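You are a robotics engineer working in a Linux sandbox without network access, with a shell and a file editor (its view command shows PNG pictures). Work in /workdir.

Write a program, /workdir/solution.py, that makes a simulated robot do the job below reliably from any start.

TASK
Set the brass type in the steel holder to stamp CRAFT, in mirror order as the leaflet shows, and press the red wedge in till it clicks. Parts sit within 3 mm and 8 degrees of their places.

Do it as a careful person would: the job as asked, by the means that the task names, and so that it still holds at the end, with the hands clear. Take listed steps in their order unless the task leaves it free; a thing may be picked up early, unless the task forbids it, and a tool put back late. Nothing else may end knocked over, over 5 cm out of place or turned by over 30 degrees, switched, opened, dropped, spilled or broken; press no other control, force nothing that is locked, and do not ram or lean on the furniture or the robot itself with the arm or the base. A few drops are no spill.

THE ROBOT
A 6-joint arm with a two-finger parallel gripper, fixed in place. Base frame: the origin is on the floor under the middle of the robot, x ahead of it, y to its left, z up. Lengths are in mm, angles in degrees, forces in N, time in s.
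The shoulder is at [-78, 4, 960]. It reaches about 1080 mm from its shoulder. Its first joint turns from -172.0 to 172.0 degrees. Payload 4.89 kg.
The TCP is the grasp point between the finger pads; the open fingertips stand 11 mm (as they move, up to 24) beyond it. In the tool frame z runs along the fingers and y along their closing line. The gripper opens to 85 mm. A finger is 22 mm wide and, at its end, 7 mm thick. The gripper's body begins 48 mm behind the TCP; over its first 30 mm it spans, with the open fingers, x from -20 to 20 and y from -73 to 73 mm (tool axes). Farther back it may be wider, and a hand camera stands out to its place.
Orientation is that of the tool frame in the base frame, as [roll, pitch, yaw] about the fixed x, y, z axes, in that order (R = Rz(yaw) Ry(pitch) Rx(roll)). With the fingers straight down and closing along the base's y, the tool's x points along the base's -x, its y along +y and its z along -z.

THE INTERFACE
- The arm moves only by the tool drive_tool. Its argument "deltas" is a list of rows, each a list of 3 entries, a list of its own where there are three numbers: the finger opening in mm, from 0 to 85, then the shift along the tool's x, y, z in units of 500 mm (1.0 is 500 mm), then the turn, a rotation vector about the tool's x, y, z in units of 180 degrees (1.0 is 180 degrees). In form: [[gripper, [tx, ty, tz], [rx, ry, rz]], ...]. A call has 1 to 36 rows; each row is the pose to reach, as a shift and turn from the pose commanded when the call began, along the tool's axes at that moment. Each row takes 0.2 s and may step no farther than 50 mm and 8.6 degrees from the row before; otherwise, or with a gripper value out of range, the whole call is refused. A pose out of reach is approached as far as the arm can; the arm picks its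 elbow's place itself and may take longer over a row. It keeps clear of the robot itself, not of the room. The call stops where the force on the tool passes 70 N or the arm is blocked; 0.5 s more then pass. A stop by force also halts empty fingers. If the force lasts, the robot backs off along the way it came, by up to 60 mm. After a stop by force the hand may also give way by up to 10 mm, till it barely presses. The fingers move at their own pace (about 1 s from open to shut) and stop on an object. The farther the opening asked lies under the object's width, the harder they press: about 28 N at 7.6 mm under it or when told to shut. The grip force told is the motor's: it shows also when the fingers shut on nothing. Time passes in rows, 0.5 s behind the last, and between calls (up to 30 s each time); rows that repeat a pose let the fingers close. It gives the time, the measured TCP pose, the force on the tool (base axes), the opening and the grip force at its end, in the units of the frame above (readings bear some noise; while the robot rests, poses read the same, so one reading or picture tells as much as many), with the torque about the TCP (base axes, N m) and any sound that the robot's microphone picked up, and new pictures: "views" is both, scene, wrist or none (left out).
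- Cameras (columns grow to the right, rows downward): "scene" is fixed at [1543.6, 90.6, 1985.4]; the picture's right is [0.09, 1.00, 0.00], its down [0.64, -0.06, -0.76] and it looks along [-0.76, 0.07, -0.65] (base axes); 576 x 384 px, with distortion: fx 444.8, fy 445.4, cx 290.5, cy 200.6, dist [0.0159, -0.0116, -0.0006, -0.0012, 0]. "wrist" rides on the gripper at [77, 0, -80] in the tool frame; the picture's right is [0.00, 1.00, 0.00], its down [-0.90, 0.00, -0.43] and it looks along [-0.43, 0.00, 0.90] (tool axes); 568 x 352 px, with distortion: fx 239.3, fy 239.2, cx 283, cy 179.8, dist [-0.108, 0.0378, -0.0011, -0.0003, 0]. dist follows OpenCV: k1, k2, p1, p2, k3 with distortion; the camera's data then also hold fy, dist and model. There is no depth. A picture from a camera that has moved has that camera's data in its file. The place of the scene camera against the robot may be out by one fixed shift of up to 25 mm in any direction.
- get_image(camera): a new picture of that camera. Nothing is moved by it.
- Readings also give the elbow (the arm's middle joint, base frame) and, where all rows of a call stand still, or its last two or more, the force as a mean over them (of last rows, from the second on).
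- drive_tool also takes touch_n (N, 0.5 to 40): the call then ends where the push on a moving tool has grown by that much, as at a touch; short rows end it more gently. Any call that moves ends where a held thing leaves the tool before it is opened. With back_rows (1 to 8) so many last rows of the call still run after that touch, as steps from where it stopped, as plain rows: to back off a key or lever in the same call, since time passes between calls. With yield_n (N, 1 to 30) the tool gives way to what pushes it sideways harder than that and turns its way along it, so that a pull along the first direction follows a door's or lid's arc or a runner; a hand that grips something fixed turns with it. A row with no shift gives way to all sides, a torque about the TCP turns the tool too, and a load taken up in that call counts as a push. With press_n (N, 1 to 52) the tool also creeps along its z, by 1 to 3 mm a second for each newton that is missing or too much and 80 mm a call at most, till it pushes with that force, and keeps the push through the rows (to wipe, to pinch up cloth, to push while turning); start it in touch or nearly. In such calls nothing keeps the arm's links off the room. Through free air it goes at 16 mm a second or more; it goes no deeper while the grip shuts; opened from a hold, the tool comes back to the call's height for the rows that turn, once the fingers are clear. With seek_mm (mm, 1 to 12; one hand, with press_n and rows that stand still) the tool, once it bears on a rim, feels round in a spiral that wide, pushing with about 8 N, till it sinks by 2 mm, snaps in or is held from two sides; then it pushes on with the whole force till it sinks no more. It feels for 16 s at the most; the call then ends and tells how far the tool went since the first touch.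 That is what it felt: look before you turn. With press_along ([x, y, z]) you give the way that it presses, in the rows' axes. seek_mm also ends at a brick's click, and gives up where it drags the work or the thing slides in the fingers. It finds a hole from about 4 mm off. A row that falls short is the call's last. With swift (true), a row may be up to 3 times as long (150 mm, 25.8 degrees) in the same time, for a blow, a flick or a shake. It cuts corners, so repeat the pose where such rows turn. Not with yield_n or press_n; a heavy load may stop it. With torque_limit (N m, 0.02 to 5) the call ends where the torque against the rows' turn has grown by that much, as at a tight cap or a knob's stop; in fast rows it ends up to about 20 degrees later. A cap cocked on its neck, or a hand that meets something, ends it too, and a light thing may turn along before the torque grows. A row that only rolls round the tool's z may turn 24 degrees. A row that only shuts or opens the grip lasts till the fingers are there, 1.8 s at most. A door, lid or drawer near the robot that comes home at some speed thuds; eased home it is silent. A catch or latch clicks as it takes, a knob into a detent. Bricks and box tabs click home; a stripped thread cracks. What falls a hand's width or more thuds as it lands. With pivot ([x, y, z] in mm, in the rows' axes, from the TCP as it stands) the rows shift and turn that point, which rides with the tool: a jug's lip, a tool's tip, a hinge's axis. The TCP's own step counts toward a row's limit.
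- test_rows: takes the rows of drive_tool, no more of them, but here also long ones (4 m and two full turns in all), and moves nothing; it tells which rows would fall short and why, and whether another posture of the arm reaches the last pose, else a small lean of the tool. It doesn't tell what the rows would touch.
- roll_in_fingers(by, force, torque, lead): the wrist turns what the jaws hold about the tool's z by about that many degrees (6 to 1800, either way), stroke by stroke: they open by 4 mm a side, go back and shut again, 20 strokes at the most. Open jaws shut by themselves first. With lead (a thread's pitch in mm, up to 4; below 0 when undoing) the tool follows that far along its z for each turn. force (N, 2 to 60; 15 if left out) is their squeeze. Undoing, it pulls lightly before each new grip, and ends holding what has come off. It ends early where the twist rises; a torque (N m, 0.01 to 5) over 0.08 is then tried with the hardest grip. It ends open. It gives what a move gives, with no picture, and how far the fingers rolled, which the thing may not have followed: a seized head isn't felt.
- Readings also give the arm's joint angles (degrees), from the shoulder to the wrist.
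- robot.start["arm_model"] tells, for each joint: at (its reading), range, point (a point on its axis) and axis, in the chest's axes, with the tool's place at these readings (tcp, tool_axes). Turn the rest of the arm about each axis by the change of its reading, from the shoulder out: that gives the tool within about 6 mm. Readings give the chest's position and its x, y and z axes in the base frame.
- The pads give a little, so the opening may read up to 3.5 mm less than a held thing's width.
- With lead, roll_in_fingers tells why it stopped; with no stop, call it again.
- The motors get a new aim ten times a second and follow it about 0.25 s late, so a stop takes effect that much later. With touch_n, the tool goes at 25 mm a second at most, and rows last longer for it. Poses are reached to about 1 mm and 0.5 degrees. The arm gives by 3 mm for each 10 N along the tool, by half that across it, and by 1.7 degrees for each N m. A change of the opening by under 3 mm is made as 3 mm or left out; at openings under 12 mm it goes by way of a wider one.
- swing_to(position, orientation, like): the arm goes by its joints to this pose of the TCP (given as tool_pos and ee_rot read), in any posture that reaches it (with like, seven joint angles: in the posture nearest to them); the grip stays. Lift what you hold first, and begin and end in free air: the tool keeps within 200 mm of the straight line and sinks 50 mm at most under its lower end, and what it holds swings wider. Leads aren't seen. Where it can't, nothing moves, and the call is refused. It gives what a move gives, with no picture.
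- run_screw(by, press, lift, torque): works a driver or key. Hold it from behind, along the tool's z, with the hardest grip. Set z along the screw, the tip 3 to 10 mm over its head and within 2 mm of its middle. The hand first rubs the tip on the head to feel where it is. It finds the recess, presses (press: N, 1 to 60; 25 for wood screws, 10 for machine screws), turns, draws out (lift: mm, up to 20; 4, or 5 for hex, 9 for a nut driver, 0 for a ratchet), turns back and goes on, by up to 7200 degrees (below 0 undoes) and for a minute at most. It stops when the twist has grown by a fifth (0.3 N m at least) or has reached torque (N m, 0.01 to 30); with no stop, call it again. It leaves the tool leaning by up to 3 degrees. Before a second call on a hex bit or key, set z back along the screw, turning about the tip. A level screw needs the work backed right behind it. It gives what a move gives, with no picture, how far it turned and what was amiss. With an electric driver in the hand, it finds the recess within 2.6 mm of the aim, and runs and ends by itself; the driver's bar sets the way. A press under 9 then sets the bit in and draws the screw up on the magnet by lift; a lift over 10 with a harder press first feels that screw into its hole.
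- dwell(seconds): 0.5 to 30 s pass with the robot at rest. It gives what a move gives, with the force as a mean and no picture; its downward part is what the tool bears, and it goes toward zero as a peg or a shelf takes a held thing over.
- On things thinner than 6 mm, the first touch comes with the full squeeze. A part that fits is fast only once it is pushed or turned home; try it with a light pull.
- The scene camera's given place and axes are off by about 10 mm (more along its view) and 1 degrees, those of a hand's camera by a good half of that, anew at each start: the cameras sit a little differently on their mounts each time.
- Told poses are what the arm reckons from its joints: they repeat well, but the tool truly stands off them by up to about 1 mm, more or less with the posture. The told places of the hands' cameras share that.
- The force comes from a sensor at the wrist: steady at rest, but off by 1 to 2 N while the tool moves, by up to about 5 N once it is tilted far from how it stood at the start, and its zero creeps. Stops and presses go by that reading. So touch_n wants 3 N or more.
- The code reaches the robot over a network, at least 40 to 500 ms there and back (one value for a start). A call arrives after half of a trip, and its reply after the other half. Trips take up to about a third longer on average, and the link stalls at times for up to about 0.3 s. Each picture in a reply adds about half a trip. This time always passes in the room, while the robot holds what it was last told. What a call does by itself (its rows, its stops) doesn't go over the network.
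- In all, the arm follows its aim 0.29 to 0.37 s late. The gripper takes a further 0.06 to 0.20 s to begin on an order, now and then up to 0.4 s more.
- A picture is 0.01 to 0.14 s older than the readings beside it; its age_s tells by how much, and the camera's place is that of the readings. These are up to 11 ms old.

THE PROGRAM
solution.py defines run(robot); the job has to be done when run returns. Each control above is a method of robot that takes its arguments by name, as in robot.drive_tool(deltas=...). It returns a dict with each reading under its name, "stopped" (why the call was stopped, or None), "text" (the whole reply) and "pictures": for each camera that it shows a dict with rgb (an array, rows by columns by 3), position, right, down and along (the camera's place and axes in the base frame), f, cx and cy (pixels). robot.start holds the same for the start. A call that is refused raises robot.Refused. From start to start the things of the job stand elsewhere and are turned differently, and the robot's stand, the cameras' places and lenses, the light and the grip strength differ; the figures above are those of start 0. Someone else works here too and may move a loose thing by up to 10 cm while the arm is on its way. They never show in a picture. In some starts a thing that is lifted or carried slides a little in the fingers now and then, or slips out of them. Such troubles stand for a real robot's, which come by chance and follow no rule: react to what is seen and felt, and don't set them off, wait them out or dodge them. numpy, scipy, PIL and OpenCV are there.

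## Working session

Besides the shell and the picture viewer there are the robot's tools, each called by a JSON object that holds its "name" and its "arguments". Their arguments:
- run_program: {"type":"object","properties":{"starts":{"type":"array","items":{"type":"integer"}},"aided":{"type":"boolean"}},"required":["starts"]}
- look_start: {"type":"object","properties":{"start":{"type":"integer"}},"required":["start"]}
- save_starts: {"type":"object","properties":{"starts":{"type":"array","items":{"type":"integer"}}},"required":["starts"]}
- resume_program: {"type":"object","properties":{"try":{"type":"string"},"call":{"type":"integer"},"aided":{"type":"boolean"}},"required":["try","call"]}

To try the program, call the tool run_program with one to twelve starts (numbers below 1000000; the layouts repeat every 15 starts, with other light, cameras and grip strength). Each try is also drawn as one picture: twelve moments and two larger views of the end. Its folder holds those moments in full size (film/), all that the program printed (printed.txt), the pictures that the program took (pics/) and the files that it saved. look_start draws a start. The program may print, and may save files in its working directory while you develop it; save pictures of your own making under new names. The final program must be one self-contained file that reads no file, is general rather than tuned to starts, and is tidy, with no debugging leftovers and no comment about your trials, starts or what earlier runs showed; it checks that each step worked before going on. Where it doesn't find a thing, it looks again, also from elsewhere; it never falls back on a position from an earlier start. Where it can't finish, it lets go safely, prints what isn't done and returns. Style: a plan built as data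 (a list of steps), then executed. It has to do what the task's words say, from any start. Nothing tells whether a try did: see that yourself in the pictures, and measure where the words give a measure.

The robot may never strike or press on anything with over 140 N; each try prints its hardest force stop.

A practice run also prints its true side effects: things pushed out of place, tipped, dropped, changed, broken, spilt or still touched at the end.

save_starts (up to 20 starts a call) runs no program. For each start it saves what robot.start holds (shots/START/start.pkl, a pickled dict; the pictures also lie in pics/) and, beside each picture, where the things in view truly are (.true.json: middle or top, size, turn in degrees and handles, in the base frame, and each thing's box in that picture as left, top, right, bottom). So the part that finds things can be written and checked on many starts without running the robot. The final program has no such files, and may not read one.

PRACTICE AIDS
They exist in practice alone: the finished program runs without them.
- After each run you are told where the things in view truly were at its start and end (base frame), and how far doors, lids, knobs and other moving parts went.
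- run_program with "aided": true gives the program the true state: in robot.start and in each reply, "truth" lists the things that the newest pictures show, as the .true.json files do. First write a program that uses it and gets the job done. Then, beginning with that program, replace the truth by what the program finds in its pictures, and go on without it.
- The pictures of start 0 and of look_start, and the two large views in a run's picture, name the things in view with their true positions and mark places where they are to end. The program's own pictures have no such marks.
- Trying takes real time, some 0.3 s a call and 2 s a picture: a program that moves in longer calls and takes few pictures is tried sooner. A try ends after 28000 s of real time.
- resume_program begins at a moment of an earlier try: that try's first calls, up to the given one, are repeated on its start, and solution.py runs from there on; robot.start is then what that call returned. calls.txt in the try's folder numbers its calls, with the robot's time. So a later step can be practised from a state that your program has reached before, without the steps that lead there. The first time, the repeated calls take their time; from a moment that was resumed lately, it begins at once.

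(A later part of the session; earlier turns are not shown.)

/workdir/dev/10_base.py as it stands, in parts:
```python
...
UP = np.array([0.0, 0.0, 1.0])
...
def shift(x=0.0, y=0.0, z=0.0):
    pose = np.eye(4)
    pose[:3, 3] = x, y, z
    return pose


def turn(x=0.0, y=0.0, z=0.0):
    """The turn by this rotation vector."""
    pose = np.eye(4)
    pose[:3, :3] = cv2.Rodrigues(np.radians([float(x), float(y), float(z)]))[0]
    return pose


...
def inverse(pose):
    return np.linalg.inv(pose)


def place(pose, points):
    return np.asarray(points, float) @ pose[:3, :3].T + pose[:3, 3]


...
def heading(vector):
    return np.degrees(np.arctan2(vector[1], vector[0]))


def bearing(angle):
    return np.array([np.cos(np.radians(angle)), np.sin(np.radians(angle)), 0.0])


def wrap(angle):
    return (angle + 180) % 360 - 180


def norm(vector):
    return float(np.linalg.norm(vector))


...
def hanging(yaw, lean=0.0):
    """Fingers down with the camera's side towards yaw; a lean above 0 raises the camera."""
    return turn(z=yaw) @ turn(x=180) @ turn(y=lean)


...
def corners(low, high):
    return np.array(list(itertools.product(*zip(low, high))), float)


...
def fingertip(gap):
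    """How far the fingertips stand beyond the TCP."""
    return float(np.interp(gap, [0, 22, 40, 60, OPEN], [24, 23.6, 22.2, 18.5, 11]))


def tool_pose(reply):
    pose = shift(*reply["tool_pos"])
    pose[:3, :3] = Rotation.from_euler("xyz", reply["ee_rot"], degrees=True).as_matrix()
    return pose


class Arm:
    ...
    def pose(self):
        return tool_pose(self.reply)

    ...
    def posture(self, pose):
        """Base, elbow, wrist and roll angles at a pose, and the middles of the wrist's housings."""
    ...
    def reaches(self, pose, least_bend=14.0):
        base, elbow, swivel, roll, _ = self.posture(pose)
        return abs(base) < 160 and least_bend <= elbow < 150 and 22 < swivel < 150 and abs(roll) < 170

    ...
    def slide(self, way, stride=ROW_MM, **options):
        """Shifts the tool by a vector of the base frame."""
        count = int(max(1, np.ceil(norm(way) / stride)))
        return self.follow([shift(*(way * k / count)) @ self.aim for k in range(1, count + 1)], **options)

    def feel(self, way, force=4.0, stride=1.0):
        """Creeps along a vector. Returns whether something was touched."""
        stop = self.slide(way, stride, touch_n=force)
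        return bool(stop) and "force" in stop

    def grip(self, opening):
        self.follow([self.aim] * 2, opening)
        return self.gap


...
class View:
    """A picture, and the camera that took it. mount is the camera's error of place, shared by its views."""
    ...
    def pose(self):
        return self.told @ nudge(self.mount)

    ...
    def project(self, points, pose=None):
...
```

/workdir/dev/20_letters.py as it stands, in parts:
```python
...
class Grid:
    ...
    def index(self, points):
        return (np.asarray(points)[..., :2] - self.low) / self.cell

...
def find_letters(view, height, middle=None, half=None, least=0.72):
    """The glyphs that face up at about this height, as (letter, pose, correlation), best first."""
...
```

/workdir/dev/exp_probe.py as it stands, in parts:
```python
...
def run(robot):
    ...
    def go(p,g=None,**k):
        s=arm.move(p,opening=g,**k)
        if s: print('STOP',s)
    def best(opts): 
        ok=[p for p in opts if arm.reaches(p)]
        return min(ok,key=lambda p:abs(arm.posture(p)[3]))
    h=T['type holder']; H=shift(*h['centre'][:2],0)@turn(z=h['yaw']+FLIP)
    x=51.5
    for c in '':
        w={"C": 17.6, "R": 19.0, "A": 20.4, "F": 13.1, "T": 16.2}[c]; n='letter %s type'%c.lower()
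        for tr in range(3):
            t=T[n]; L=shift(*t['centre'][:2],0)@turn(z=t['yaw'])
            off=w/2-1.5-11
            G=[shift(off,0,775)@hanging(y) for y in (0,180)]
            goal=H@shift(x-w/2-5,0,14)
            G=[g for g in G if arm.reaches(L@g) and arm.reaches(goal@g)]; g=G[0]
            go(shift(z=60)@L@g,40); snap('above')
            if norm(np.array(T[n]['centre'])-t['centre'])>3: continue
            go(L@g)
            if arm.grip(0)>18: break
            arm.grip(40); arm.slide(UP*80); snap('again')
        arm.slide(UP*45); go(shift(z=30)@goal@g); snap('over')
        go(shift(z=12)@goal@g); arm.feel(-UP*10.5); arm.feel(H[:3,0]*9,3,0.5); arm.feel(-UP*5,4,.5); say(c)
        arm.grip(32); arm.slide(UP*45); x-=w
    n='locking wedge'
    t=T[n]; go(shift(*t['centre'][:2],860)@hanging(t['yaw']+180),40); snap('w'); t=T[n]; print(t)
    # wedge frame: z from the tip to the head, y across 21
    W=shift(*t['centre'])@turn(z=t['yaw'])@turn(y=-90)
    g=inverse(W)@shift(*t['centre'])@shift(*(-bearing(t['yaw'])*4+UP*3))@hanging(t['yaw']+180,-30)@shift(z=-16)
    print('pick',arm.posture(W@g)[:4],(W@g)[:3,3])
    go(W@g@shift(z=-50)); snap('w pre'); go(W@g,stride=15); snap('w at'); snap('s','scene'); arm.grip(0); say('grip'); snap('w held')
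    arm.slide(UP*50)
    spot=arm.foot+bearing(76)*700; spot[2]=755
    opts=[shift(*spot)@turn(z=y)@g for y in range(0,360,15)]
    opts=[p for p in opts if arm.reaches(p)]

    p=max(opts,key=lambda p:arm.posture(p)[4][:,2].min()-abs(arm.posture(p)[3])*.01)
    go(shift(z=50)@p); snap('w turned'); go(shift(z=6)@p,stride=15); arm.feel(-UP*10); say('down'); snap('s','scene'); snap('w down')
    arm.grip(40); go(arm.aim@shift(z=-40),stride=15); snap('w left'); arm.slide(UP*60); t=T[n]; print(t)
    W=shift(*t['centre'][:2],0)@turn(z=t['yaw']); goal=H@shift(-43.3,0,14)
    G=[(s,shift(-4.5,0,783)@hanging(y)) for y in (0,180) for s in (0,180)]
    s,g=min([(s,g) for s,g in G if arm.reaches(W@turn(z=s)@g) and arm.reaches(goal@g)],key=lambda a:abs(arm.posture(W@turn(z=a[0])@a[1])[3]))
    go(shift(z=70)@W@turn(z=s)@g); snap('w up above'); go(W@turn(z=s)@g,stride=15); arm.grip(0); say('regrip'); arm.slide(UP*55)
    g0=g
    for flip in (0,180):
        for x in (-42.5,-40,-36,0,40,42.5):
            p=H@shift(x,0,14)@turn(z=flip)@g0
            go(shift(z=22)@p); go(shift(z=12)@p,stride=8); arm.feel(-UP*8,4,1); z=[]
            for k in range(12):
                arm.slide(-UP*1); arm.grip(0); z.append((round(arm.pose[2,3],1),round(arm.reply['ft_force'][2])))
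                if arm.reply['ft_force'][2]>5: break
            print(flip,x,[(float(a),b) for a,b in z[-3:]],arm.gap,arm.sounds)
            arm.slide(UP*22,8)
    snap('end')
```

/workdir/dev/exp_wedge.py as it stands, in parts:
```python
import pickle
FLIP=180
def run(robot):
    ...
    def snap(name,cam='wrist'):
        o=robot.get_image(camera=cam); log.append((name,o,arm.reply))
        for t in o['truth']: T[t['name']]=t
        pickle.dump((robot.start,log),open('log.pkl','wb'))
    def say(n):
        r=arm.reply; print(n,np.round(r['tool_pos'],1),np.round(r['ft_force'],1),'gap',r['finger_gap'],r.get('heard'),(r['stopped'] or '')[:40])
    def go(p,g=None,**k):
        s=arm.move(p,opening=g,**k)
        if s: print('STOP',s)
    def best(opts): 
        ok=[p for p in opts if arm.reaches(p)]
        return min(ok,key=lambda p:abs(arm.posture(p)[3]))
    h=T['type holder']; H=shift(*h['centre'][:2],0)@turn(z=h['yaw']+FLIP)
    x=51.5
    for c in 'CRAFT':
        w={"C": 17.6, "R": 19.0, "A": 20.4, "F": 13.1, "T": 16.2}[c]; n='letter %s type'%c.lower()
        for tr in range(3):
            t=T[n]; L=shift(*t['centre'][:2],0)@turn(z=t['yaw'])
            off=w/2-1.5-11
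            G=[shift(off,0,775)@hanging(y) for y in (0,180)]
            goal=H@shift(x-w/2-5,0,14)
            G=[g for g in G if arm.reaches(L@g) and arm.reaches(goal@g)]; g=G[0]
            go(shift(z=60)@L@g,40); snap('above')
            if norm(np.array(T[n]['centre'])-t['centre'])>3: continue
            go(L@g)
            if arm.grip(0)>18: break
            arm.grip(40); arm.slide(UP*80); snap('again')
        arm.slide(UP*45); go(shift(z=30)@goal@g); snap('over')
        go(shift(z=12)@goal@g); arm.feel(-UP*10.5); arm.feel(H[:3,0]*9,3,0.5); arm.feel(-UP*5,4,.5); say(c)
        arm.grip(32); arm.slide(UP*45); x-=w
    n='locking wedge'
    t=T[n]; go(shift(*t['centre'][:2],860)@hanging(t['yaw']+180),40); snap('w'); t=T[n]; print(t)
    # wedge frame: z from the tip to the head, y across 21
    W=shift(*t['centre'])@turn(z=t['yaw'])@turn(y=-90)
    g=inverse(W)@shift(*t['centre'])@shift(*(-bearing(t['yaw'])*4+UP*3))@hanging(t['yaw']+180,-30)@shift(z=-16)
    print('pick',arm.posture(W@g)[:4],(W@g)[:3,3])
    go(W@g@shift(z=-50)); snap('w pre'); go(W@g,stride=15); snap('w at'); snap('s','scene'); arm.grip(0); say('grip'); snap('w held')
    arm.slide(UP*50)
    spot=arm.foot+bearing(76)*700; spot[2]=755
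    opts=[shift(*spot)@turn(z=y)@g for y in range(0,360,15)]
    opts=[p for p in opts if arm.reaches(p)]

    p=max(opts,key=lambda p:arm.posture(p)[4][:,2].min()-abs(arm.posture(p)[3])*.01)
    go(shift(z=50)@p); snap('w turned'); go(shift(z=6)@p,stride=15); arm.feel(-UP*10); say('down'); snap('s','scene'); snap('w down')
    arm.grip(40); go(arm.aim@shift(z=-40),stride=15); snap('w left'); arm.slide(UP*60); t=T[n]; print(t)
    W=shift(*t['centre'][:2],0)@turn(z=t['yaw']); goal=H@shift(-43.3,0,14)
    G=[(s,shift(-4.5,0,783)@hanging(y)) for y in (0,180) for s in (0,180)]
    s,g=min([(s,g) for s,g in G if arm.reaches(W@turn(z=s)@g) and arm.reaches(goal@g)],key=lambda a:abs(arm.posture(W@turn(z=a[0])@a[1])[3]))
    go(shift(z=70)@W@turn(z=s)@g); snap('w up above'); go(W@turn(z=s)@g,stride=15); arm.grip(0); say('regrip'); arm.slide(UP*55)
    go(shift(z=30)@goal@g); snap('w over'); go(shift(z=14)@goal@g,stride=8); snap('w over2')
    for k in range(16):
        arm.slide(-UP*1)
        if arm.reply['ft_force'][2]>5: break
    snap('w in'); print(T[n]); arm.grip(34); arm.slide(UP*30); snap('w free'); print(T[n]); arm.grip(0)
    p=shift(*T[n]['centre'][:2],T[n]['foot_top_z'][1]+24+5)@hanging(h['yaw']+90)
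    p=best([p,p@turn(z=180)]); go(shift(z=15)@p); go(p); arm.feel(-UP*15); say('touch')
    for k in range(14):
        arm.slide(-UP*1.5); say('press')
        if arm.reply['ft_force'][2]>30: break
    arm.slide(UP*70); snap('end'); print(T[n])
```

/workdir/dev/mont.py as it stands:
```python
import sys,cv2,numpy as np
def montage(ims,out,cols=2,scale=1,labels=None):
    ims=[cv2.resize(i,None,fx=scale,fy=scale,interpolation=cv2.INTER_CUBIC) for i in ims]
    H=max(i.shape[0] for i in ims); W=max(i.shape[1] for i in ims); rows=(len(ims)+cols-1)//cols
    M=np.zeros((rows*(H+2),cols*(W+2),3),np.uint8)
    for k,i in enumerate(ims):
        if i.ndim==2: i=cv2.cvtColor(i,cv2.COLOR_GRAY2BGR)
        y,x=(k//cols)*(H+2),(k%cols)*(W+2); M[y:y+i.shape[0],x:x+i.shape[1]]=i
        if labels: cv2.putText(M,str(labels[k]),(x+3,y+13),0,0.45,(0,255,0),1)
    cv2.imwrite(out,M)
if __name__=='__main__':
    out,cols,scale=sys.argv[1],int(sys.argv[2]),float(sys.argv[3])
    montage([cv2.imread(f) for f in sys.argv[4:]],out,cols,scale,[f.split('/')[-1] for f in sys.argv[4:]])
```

{"name": "run_program", "arguments": {"starts": [13], "aided": true}}

```text
start 13: the program ran to its end; ended at 242 s after 211 calls; force stops 0; side effects: none; picture: runs/009_start13/film.png
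truly, at the start (base frame, mm): type holder middle [422.0, 622.0, 752.0], turned 94.0 degrees; letter c type middle [316.0, 571.0, 752.0], turned -117.0 degrees; letter r type middle [358.0, 701.0, 752.0], turned 92.0 degrees; letter a type middle [250.0, 802.0, 752.0], turned 85.0 degrees; letter f type middle [356.0, 755.0, 752.0], turned 52.0 degrees; letter t type middle [298.0, 827.0, 752.0], turned -163.0 degrees; locking wedge middle [119.0, 827.0, 748.0], turned 158.0 degrees; letter e type middle [122.0, 665.0, 762.0], turned 0.0 degrees; type board middle [145.0, 690.0, 747.0], turned 0.0 degrees; letter g type middle [122.0, 715.0, 762.0], turned -180.0 degrees; letter j type middle [168.0, 765.0, 762.0], turned 0.0 degrees
truly, at the end (base frame, mm): type holder middle [422.0, 622.0, 752.0], turned 94.0 degrees; letter c type middle [316.0, 571.0, 752.0], turned -117.0 degrees; letter r type middle [358.0, 701.0, 752.0], turned 92.0 degrees; letter a type middle [250.0, 802.0, 752.0], turned 85.0 degrees; letter f type middle [356.0, 755.0, 752.0], turned 52.0 degrees; locking wedge middle [427.0, 593.0, 771.0], turned 94.0 degrees; letter j type middle [168.0, 765.0, 762.0], turned 0.0 degrees; type board middle [145.0, 690.0, 747.0], turned 0.0 degrees; leaflet middle [321.0, 986.0, 873.0], turned -7.0 degrees; cracked strap middle [644.0, 914.0, 746.0], turned 8.0 degrees; scrap tray middle [750.0, 910.0, 752.0], turned 0.0 degrees
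{'name': 'locking wedge', 'centre': [119.0, 827.0, 748.0], 'size': [16.0, 21.0, 30.0], 'yaw': 158.0, 'tilt': 90, 'foot_top_z': [740.0, 756.0]}
pick (np.float64(67.14208514928471), np.float64(65.55478583753097), np.float64(60.00370816361372), np.float64(-90.99061006397933)) [130.12620625 822.50472088 764.85640646]
grip [130.5 822.7 766.3] [ 1.4 -1.3  5.1] gap 21.2 None 
down [243.9 687.1 767.1] [-0.9 -0.5  2.1] gap 21.2 None stopped in row 9: the force on the tool 
STOP out of reach
{'name': 'locking wedge', 'centre': [228.0, 678.0, 755.0], 'size': [16.0, 21.0, 30.0], 'yaw': 30.0, 'tilt': 0, 'foot_top_z': [740.0, 770.0]}
regrip [232.1 680.2 784. ] [ 0.  -0.1  0.2] gap 21.2 None 
0 -42.5 [(801.7, 2), (801.7, 5), (801.8, 7)] 21.2 []
0 -40 [(800.6, 1), (800.6, 4), (800.6, 6)] 21.2 []
0 -36 [(800.7, 2), (800.7, 4), (800.7, 6)] 21.2 []
0 0 [(800.6, 2), (800.6, 5), (800.6, 7)] 21.2 []
0 40 [(800.5, 2), (800.5, 4), (800.5, 6)] 21.2 []
0 42.5 [(800.6, 2), (800.6, 5), (800.6, 7)] 21.2 []
STOP stopped in row 21: the held thing left the tool; the commanded pose is now the measured one
180 -42.5 [(808.0, 3), (808.0, 5), (808.0, 7)] 0.0 []
180 -40 [(808.2, 3), (808.1, 5), (808.1, 8)] 0.0 []
180 -36 [(807.7, 3), (807.7, 5), (807.6, 7)] 0.0 []
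180 0 [(791.1, 0), (790.3, 1), (789.4, 0)] 0.0 []
180 40 [(791.4, -1), (790.1, 0), (789.4, 0)] 0.0 []
180 42.5 [(790.7, 1), (789.9, 0), (788.6, 0)] 0.0 []
```

```bash
cd /workdir && python - <<'E'
s=open('/workdir/dev/exp_wedge.py').read()
s=s.replace("""            if arm.grip(0)>18: break
            arm.grip(40); arm.slide(UP*80); snap('again')
        arm.slide(UP*45); go(shift(z=30)@goal@g); snap('over')
""","""            if arm.grip(0)>18:
                arm.slide(UP*30); go(shift(z=22)@goal@g); snap('over')
                if arm.gap>18: break
            arm.grip(40); arm.slide(UP*80); go(shift(z=100)@L@g); snap('again'); print(T[n])
""").replace('range(3)','range(5)')
s=s.replace("spot=arm.foot+bearing(76)*700; spot[2]=755","spot=np.r_[t['centre'][:2],755]")
s=s.replace("p=max(opts,key=lambda p:arm.posture(p)[4][:,2].min()-abs(arm.posture(p)[3])*.01)","p=max([p for p in opts if arm.posture(p)[1]>60],key=lambda p:arm.posture(p)[4][:,2].min()-abs(arm.posture(p)[3])*.01)")
s=s.replace("        arm.slide(-UP*1)\n","        arm.slide(-UP*1)\n").replace("snap('w in');","say('in'); snap('w in');").replace("arm.slide(-UP*1.5); say('press')","arm.slide(-UP*3); say('press')")
open('/workdir/dev/exp_wedge2.py','w').write(s)
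E
cat dev/10_base.py dev/exp_wedge2.py > solution.py
```

```text
(no output)
```

{"name": "run_program", "arguments": {"starts": [3], "aided": true}}

```text
start 3: the program ran to its end; ended at 213 s after 126 calls; force stops 0; side effects: none; picture: runs/010_start3/film.png
truly, at the start (base frame, mm): type holder middle [348.0, 737.0, 752.0], turned 128.0 degrees; letter c type middle [186.0, 566.0, 752.0], turned -47.0 degrees; letter r type middle [233.0, 597.0, 752.0], turned 7.0 degrees; letter a type middle [482.0, 758.0, 752.0], turned 64.0 degrees; letter f type middle [414.0, 609.0, 752.0], turned 60.0 degrees; letter t type middle [499.0, 673.0, 752.0], turned 131.0 degrees; locking wedge middle [312.0, 610.0, 748.0], turned 54.0 degrees; letter e type middle [172.0, 715.0, 762.0], turned 0.0 degrees; letter g type middle [172.0, 765.0, 762.0], turned -180.0 degrees; type board middle [195.0, 740.0, 747.0], turned 0.0 degrees; letter j type middle [218.0, 815.0, 762.0], turned 0.0 degrees
truly, at the end (base frame, mm): type holder middle [328.0, 765.0, 752.0], turned 123.0 degrees; letter c type middle [326.0, 768.0, 766.0], turned -57.0 degrees; letter r type middle [316.0, 783.0, 766.0], turned -57.0 degrees; letter a type middle [305.0, 800.0, 766.0], turned -57.0 degrees; letter f type middle [338.0, 751.0, 769.0], turned -53.0 degrees; letter t type middle [345.0, 736.0, 769.0], turned -58.0 degrees; locking wedge middle [351.0, 673.0, 748.0], turned 61.0 degrees; type board middle [195.0, 740.0, 747.0], turned 0.0 degrees; letter e type middle [172.0, 715.0, 762.0], turned 0.0 degrees; letter j type middle [218.0, 815.0, 762.0], turned 0.0 degrees; letter g type middle [172.0, 765.0, 762.0], turned -180.0 degrees; leaflet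 middle [401.0, 980.0, 873.0], turned -1.0 degrees
C [372.2 706.  789.1] [-0.9  0.2  0.4] gap 21.9 None stopped in row 8: the force on the tool 
R [361.9 719.4 792.3] [-0.4 -0.5 -0.3] gap 21.9 None 
A [349.9 734.8 789.4] [-0.4  0.7 -0.1] gap 21.9 None stopped in row 8: the force on the tool 
F [344.  744.6 801.3] [ 0.2 -0.1  0.8] gap 21.9 None stopped in row 9: the force on the tool 
T [341.6 752.6 800.7] [-0.7  0.1  0. ] gap 21.9 None 
{'name': 'locking wedge', 'centre': [312.0, 610.0, 748.0], 'size': [16.0, 21.0, 30.0], 'yaw': 54.0, 'tilt': 90, 'foot_top_z': [740.0, 756.0]}
pick (np.float64(56.309751943102825), np.float64(116.79353889735236), np.float64(91.1546413462331), np.float64(2.0005747316103575)) [304.94657697 600.29179607 764.85640646]
grip [315.1 594.6 766.5] [-0.7  0.4  0.5] gap 0.0 None 
down [339.5 603.8 764.8] [ 0.6 -0.1  2.1] gap 0.0 None 
{'name': 'locking wedge', 'centre': [350.0, 673.0, 748.0], 'size': [16.0, 21.0, 30.0], 'yaw': 61.0, 'tilt': 90, 'foot_top_z': [740.0, 756.0]}
regrip [361.8 670.7 784.6] [0.7 0.3 0.8] gap 0.0 None 
in [329.1 769.4 801.2] [ 0.4 -1.   6. ] gap 0.0 None 
{'name': 'locking wedge', 'centre': [350.0, 673.0, 748.0], 'size': [16.0, 21.0, 30.0], 'yaw': 61.0, 'tilt': 90, 'foot_top_z': [740.0, 756.0]}
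{'name': 'locking wedge', 'centre': [350.0, 673.0, 748.0], 'size': [16.0, 21.0, 30.0], 'yaw': 61.0, 'tilt': 90, 'foot_top_z': [740.0, 756.0]}
touch [360.  666.7 779.9] [ 0.2 -0.7  1.5] gap 0.0 None stopped in row 10: the force on the tool
press [360.4 666.9 779.7] [-2.  -1.2  7.1] gap 0.0 None 
press [360.4 666.9 779.7] [-2.1 -3.6 13.2] gap 0.0 None 
press [360.4 666.9 779.6] [-3.  -5.6 19.6] gap 0.0 None 
press [360.4 666.9 779.6] [-3.9 -6.8 26.2] gap 0.0 None 
press [360.4 667.  779.6] [-4.7 -8.2 32. ] gap 0.0 None 
{'name': 'locking wedge', 'centre': [351.0, 673.0, 748.0], 'size': [16.0, 21.0, 30.0], 'yaw': 61.0, 'tilt': 90, 'foot_top_z': [740.0, 756.0]}
```

```bash
cd /workdir && sed -i 's/arm.slide(UP\*30); go(shift(z=22)@goal@g)/arm.slide(UP*48); go(shift(z=32)@goal@g)/' dev/exp_wedge2.py && cat dev/10_base.py dev/exp_wedge2.py > solution.py
```

```text
(no output)
```

{"name": "run_program", "arguments": {"starts": [3], "aided": true}}

```text
start 3: the program ran to its end; ended at 219 s after 132 calls; force stops 0; side effects: none; picture: runs/011_start3/film.png
truly, at the start (base frame, mm): type holder middle [348.0, 737.0, 752.0], turned 128.0 degrees; letter c type middle [186.0, 566.0, 752.0], turned -47.0 degrees; letter r type middle [233.0, 597.0, 752.0], turned 7.0 degrees; letter a type middle [482.0, 758.0, 752.0], turned 64.0 degrees; letter f type middle [414.0, 609.0, 752.0], turned 60.0 degrees; letter t type middle [499.0, 673.0, 752.0], turned 131.0 degrees; locking wedge middle [312.0, 610.0, 748.0], turned 54.0 degrees; letter e type middle [172.0, 715.0, 762.0], turned 0.0 degrees; letter g type middle [172.0, 765.0, 762.0], turned -180.0 degrees; type board middle [195.0, 740.0, 747.0], turned 0.0 degrees; letter j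 type middle [218.0, 815.0, 762.0], turned 0.0 degrees
truly, at the end (base frame, mm): type holder middle [348.0, 737.0, 752.0], turned 128.0 degrees; letter c type middle [375.0, 703.0, 766.0], turned -52.0 degrees; letter r type middle [363.0, 717.0, 766.0], turned -52.0 degrees; letter a type middle [351.0, 733.0, 766.0], turned -52.0 degrees; letter f type middle [341.0, 746.0, 766.0], turned -52.0 degrees; letter t type middle [332.0, 758.0, 766.0], turned -52.0 degrees; locking wedge middle [322.0, 771.0, 769.0], turned 128.0 degrees; letter j type middle [218.0, 815.0, 762.0], turned 0.0 degrees; type board middle [195.0, 740.0, 747.0], turned 0.0 degrees; letter g type middle [172.0, 765.0, 762.0], turned -180.0 degrees; letter e type middle [172.0, 715.0, 762.0], turned 0.0 degrees; leaflet middle [401.0, 980.0, 873.0], turned -1.0 degrees; cracked strap middle [694.0, 964.0, 746.0], turned 8.0 degrees
C [372.2 706.1 789.1] [-0.8 -0.7  1.3] gap 21.9 None stopped in row 6: the force on the tool 
R [361.7 719.2 789.2] [-0.1 -0.1  0.7] gap 21.9 None stopped in row 8: the force on the tool 
A [350.  734.5 788.4] [-0.4 -0.7  1.2] gap 21.9 None stopped in row 6: the force on the tool 
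F [336.9 751.1 788.9] [0.3 0.2 0.6] gap 21.9 None stopped in row 8: the force on the tool 
T [329.4 760.9 789.4] [-0.7 -0.4  1.1] gap 21.9 None stopped in row 8: the force on the tool 
{'name': 'locking wedge', 'centre': [312.0, 610.0, 748.0], 'size': [16.0, 21.0, 30.0], 'yaw': 54.0, 'tilt': 90, 'foot_top_z': [740.0, 756.0]}
pick (np.float64(56.309751943102825), np.float64(116.79353889735236), np.float64(91.1546413462331), np.float64(2.0005747316103575)) [304.94657697 600.29179607 764.85640646]
grip [304.8 599.9 766.3] [-1.2  0.   3.8] gap 21.3 None 
down [329.  609.8 767.3] [0.5 0.1 2.3] gap 21.3 None stopped in row 9: the force on the tool 
{'name': 'locking wedge', 'centre': [311.0, 610.0, 755.0], 'size': [16.0, 21.0, 30.0], 'yaw': 0.0, 'tilt': 0, 'foot_top_z': [740.0, 770.0]}
regrip [315.8 610.2 783.1] [0.9 0.2 1. ] gap 21.3 None 
in [318.5 774.9 797.2] [-0.1 -0.9  5.2] gap 21.3 None 
{'name': 'locking wedge', 'centre': [322.0, 771.0, 769.0], 'size': [16.0, 21.0, 30.0], 'yaw': 128.0, 'tilt': 0, 'foot_top_z': [754.0, 784.0]}
{'name': 'locking wedge', 'centre': [322.0, 771.0, 769.0], 'size': [16.0, 21.0, 30.0], 'yaw': 128.0, 'tilt': 0, 'foot_top_z': [754.0, 784.0]}
touch [321.6 770.8 807.9] [-0.1  0.3  1.2] gap 0.0 None stopped in row 9: the force on the tool 
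press [321.6 770.9 807.9] [-0.5 -0.9  6.2] gap 0.0 None 
press [321.6 770.9 807.8] [-1.6 -2.5 12.2] gap 0.0 None 
press [321.6 770.9 807.8] [-2.1 -3.9 17.3] gap 0.0 None 
press [321.7 771.  807.8] [-2.7 -5.4 23.2] gap 0.0 None 
press [321.7 771.1 807.7] [-3.5 -7.2 28.6] gap 0.0 None 
press [321.7 771.1 807.7] [-4.2 -8.3 34.3] gap 0.0 None 
{'name': 'locking wedge', 'centre': [322.0, 771.0, 769.0], 'size': [16.0, 21.0, 30.0], 'yaw': 128.0, 'tilt': 0, 'foot_top_z': [754.0, 784.0]}
```

```bash
cd /workdir && python - <<'E'
s=open('/workdir/dev/exp_wedge2.py').read()
s=s.replace("for c in 'CRAFT':","for c in '':").replace('FLIP=180','FLIP=0')
s=s.replace("    n='locking wedge'\n","""    n='locking wedge'
    lens=inverse(arm.pose)@View(robot.start['pictures']['wrist']).told
    for yaw,x,y in ((0,60,0),(180,-60,0),(90,0,30),(-90,0,-30),(0,-50,0),(180,50,0)):
        R=hanging(h['yaw']+yaw,-20); cam=R@lens
        p=shift(*(place(H,[x,y,756])-(cam@turn(x=14))[:3,2]*120-cam[:3,3]))@R; p[2,3]=max(p[2,3],800)
        if arm.reaches(p): go(shift(z=50)@p); go(p); snap('side'); arm.slide(UP*50)
        else: print('skip',yaw)
""")
i=s.index("    go(shift(z=30)@goal@g); snap('w over')")
s=s[:i]+'''    g0=g
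    for flip in (0,180):
        for x in (-38,-40.5,-41.2,-42,-42.8,42.8):
            p=H@shift(x,0,14)@turn(z=flip)@g0
            go(shift(z=22)@p); go(shift(z=12)@p,stride=8); arm.feel(-UP*8,4,1); t=arm.feel(-UP*8,3,.5)
            print(flip,x,t,place(inverse(H),(arm.pose@inverse(g0))[:3,3]).round(1),arm.reply['ft_force'],arm.sounds)
            arm.slide(UP*22,8)
    snap('end')
'''
open('/workdir/dev/exp_probe.py','w').write(s)
E
cat dev/10_base.py dev/exp_probe.py > solution.py
```

```text
(no output)
```

{"name": "run_program", "arguments": {"starts": [3], "aided": true}}

```text
start 3: the program ran to its end; ended at 204 s after 115 calls; force stops 0; side effects: ty wedge is still touched; picture: runs/012_start3/film.png
truly, at the start (base frame, mm): type holder middle [348.0, 737.0, 752.0], turned 128.0 degrees; letter c type middle [186.0, 566.0, 752.0], turned -47.0 degrees; letter r type middle [233.0, 597.0, 752.0], turned 7.0 degrees; letter a type middle [482.0, 758.0, 752.0], turned 64.0 degrees; letter f type middle [414.0, 609.0, 752.0], turned 60.0 degrees; letter t type middle [499.0, 673.0, 752.0], turned 131.0 degrees; locking wedge middle [312.0, 610.0, 748.0], turned 54.0 degrees; letter e type middle [172.0, 715.0, 762.0], turned 0.0 degrees; letter g type middle [172.0, 765.0, 762.0], turned -180.0 degrees; type board middle [195.0, 740.0, 747.0], turned 0.0 degrees; letter j type middle [218.0, 815.0, 762.0], turned 0.0 degrees
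truly, at the end (base frame, mm): type holder middle [348.0, 737.0, 752.0], turned 128.0 degrees; letter c type middle [186.0, 566.0, 752.0], turned -47.0 degrees; letter r type middle [233.0, 597.0, 752.0], turned 7.0 degrees; letter a type middle [482.0, 758.0, 752.0], turned 64.0 degrees; letter f type middle [414.0, 609.0, 752.0], turned 60.0 degrees; letter t type middle [499.0, 673.0, 752.0], turned 131.0 degrees; locking wedge middle [321.0, 770.0, 791.0], turned 128.0 degrees; type board middle [195.0, 740.0, 747.0], turned 0.0 degrees; letter g type middle [172.0, 765.0, 762.0], turned -180.0 degrees; letter e type middle [172.0, 715.0, 762.0], turned 0.0 degrees; leaflet middle [401.0, 980.0, 873.0], turned -1.0 degrees; cracked strap middle [694.0, 964.0, 746.0], turned 8.0 degrees
{'name': 'locking wedge', 'centre': [312.0, 610.0, 748.0], 'size': [16.0, 21.0, 30.0], 'yaw': 54.0, 'tilt': 90, 'foot_top_z': [740.0, 756.0]}
pick (np.float64(56.309751943102825), np.float64(116.79353889735236), np.float64(91.1546413462331), np.float64(2.0005747316103575)) [304.94657697 600.29179607 764.85640646]
grip [304.6 600.4 766.4] [-1.7 -0.2  4. ] gap 21.3 None 
down [329.  610.3 767.3] [-0.9  0.   1.8] gap 21.3 None stopped in row 9: the force on the tool 
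{'name': 'locking wedge', 'centre': [311.0, 610.0, 755.0], 'size': [16.0, 21.0, 30.0], 'yaw': 0.0, 'tilt': 0, 'foot_top_z': [740.0, 770.0]}
regrip [315.4 610.3 783. ] [0.6 0.1 1.1] gap 21.3 None 
0 -38 True [-37.8   0.5  14. ] [-0.6, 0.0, 1.1] []
0 -40.5 True [-40.1   0.5  14. ] [-0.3, -0.8, 1.2] []
0 -41.2 True [-40.8   0.1  14. ] [0.7, -0.3, 1.2] []
0 -42 True [-41.3   0.2  15.2] [-0.3, -0.8, 0.8] []
0 -42.8 True [-43.4   0.   15.1] [0.5, -0.1, 0.8] []
0 42.8 True [42.6 -0.1 13.8] [-0.2, -0.8, 1.6] []
180 -38 True [-36.6   1.3  13.9] [0.4, 0.2, 1.3] []
180 -40.5 True [-39.3   1.1  15.2] [0.0, 0.1, 1.7] []
180 -41.2 True [-39.8   1.7  15.2] [0.4, 0.8, 1.8] []
180 -42 True [-42.7   1.2  15.2] [1.1, -1.6, 0.7] []
180 -42.8 True [-41.7   1.4  15.2] [-0.3, -0.8, 1.3] []
180 42.8 True [44.5  1.6 13.9] [0.6, -0.8, 1.3] []
```

```bash
cd /workdir && python - <<'E'
import pickle,sys,cv2
sys.path.insert(0,'dev')
from mont import montage
s,L=pickle.load(open('/workdir/runs/012_start3/log.pkl','rb'))
import numpy as np
montage([np.uint8(255*(l[1]['pictures']['wrist']['rgb'][:260,100:470,::-1]/255.)**.7) for l in L if l[0]=='side'],'pics/m.png',3,1.5)
E
```

```text
(no output)
```

View /workdir/pics/m.png

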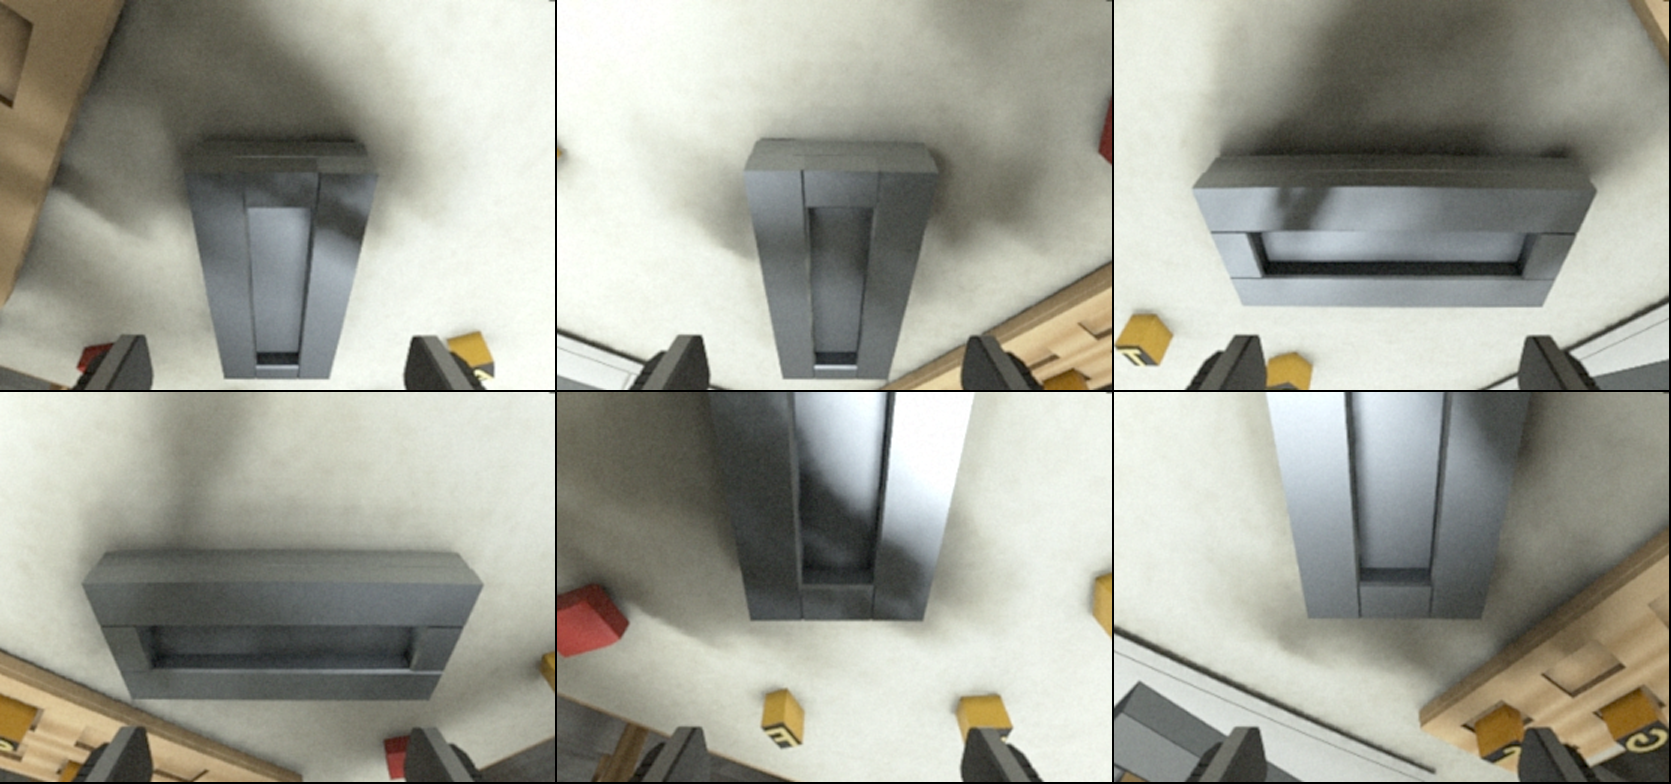

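```bash
cd /workdir && cat > dev/load.py <<'E'
import pickle,sys,time,glob
sys.path.insert(0,'/workdir/dev')
from mont import montage
for f in sorted(glob.glob('/workdir/dev/[1-5]0_*.py')): exec(compile(open(f).read(),f,'exec'))
mounts=pickle.load(open('/workdir/data/learn.pkl','rb'))[1]
np.set_printoptions(suppress=True,precision=2,linewidth=170)
def data(s):
    start,L=pickle.load(open(f'/workdir/data/{s}.pkl','rb')); T={t['name']:t for t in start['truth']}; out=[]
    for name,o,rep in L:
        for t in o['truth']: T[t['name']]=t
        out.append((name,View(o['pictures']['wrist'],mounts[s].copy(),tool_pose(rep),rep['finger_gap']),dict(T)))
    return start,out
def bgr(v): return np.uint8(v.rgb[...,::-1]).copy()
def crop(v,p,half=40,size=160):
    u=v.project(p); h=half*v.focal[0]/norm(p-v.eye)
    M=np.array([[2*h/size,0,u[0]-h],[0,2*h/size,u[1]-h]]); return cv2.warpAffine(bgr(v),M,(size,size),flags=cv2.INTER_CUBIC|cv2.WARP_INVERSE_MAP)
E
cat > dev/t_fp.py <<'E'
exec(open('/workdir/dev/load.py').read())
bad=[]
for s in range(0,15,2):
    start,D=data(s)
    for i,(name,v,T) in enumerate(D):
        if i%3: continue
        for c,P,sc in find_letters(v,763,least=.75):
            t=T.get('letter %s type'%c.lower())
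            ok=t and norm(P[:2,3]-t['centre'][:2])<(8 if c in WORD else 20) and abs(wrap(heading(P[:3,0])-t['yaw']))<10
            if not ok: bad.append((sc,c,s,crop(v,(P@FACE)[:3,3],30,130)))
bad.sort(key=lambda b:-b[0]); print(len(bad))
bad=bad[:48]
montage([b[3] for b in bad],'pics/m.png',12,1,['%s %.2f s%d'%(b[1],b[0],b[2]) for b in bad])
E
python dev/t_fp.py
```

```text
385
```

View /workdir/pics/m.png

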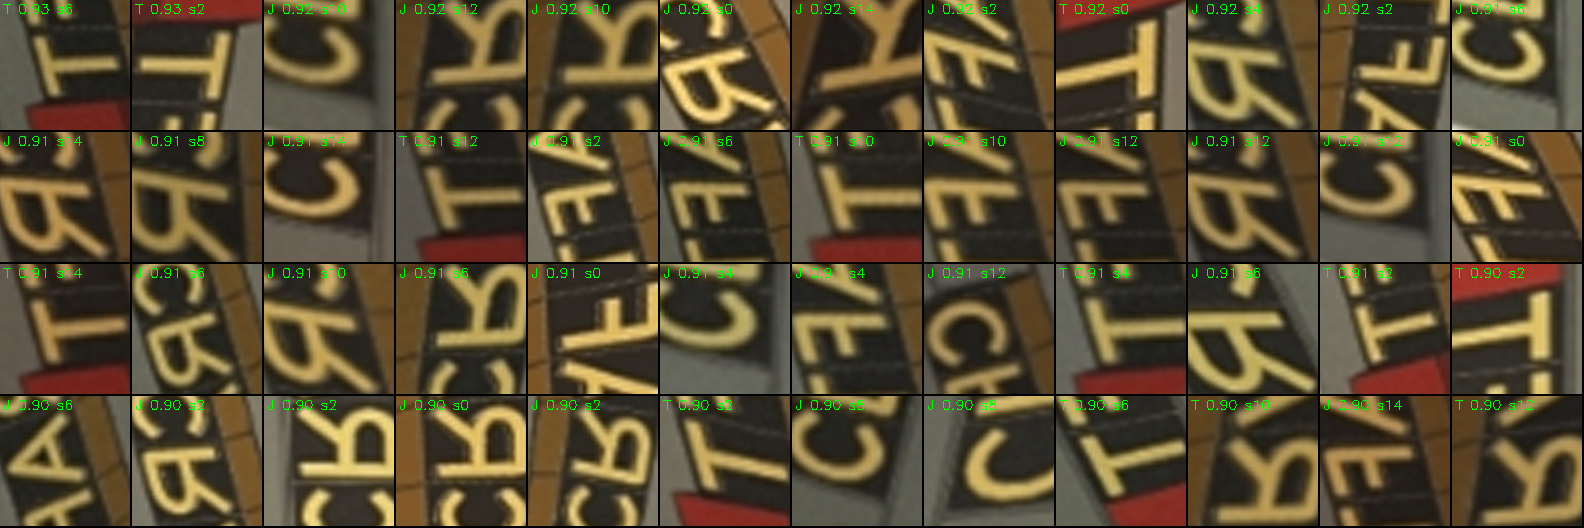

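```bash
cd /workdir && cat > dev/t_hand.py <<'E'
exec(open('/workdir/dev/load.py').read())
def finger_blocks(gap):
    tip, pad = fingertip(gap), gap / 2
    sections = [(tip, 11, pad, pad + 7), (tip - 9, 11, pad, pad + 7.5), (tip - 22, 11, pad, pad + 15),
                (tip - 40, 12, pad, pad + 19), (tip - 48, 16, 0.8 * pad, pad + 31), (-62, 19, 0.4 * pad, 53 + 0.47 * pad)]
    rings = [corners((-x, inner), (x, outer)) for _, x, inner, outer in sections]
    rings = [np.c_[ring, np.full(4, section[0])] for ring, section in zip(rings, sections)]
    return [np.r_[a, b] * [1, side, 1] for a, b in zip(rings[:-1], rings[1:]) for side in (1, -1)]
start,L=pickle.load(open('runs/007_start13/log.pkl','rb'))
vs=[View(o['pictures']['wrist'],mounts[13],tool_pose(r),r['finger_gap']) for n,o,r in L if n in('w','w over','end')]
s,D=data(6); vs+=[D[0][1],D[13][1]]
s,D=data(3); vs+=[D[13][1]]
ims=[]
for v in vs:
    im=cv2.resize(np.uint8(255*(bgr(v)/255.)**.55),None,fx=1.5,fy=1.5)
    for b in finger_blocks(v.gap):
        h=cv2.convexHull(np.int32(v.project(place(v.tool,b))*1.5)); cv2.polylines(im,[h],True,(0,255,0),1)
    ims.append(im[200:])
montage(ims,'pics/m.png',2,1)
E
python dev/t_hand.py
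```

```text
(no output)
```

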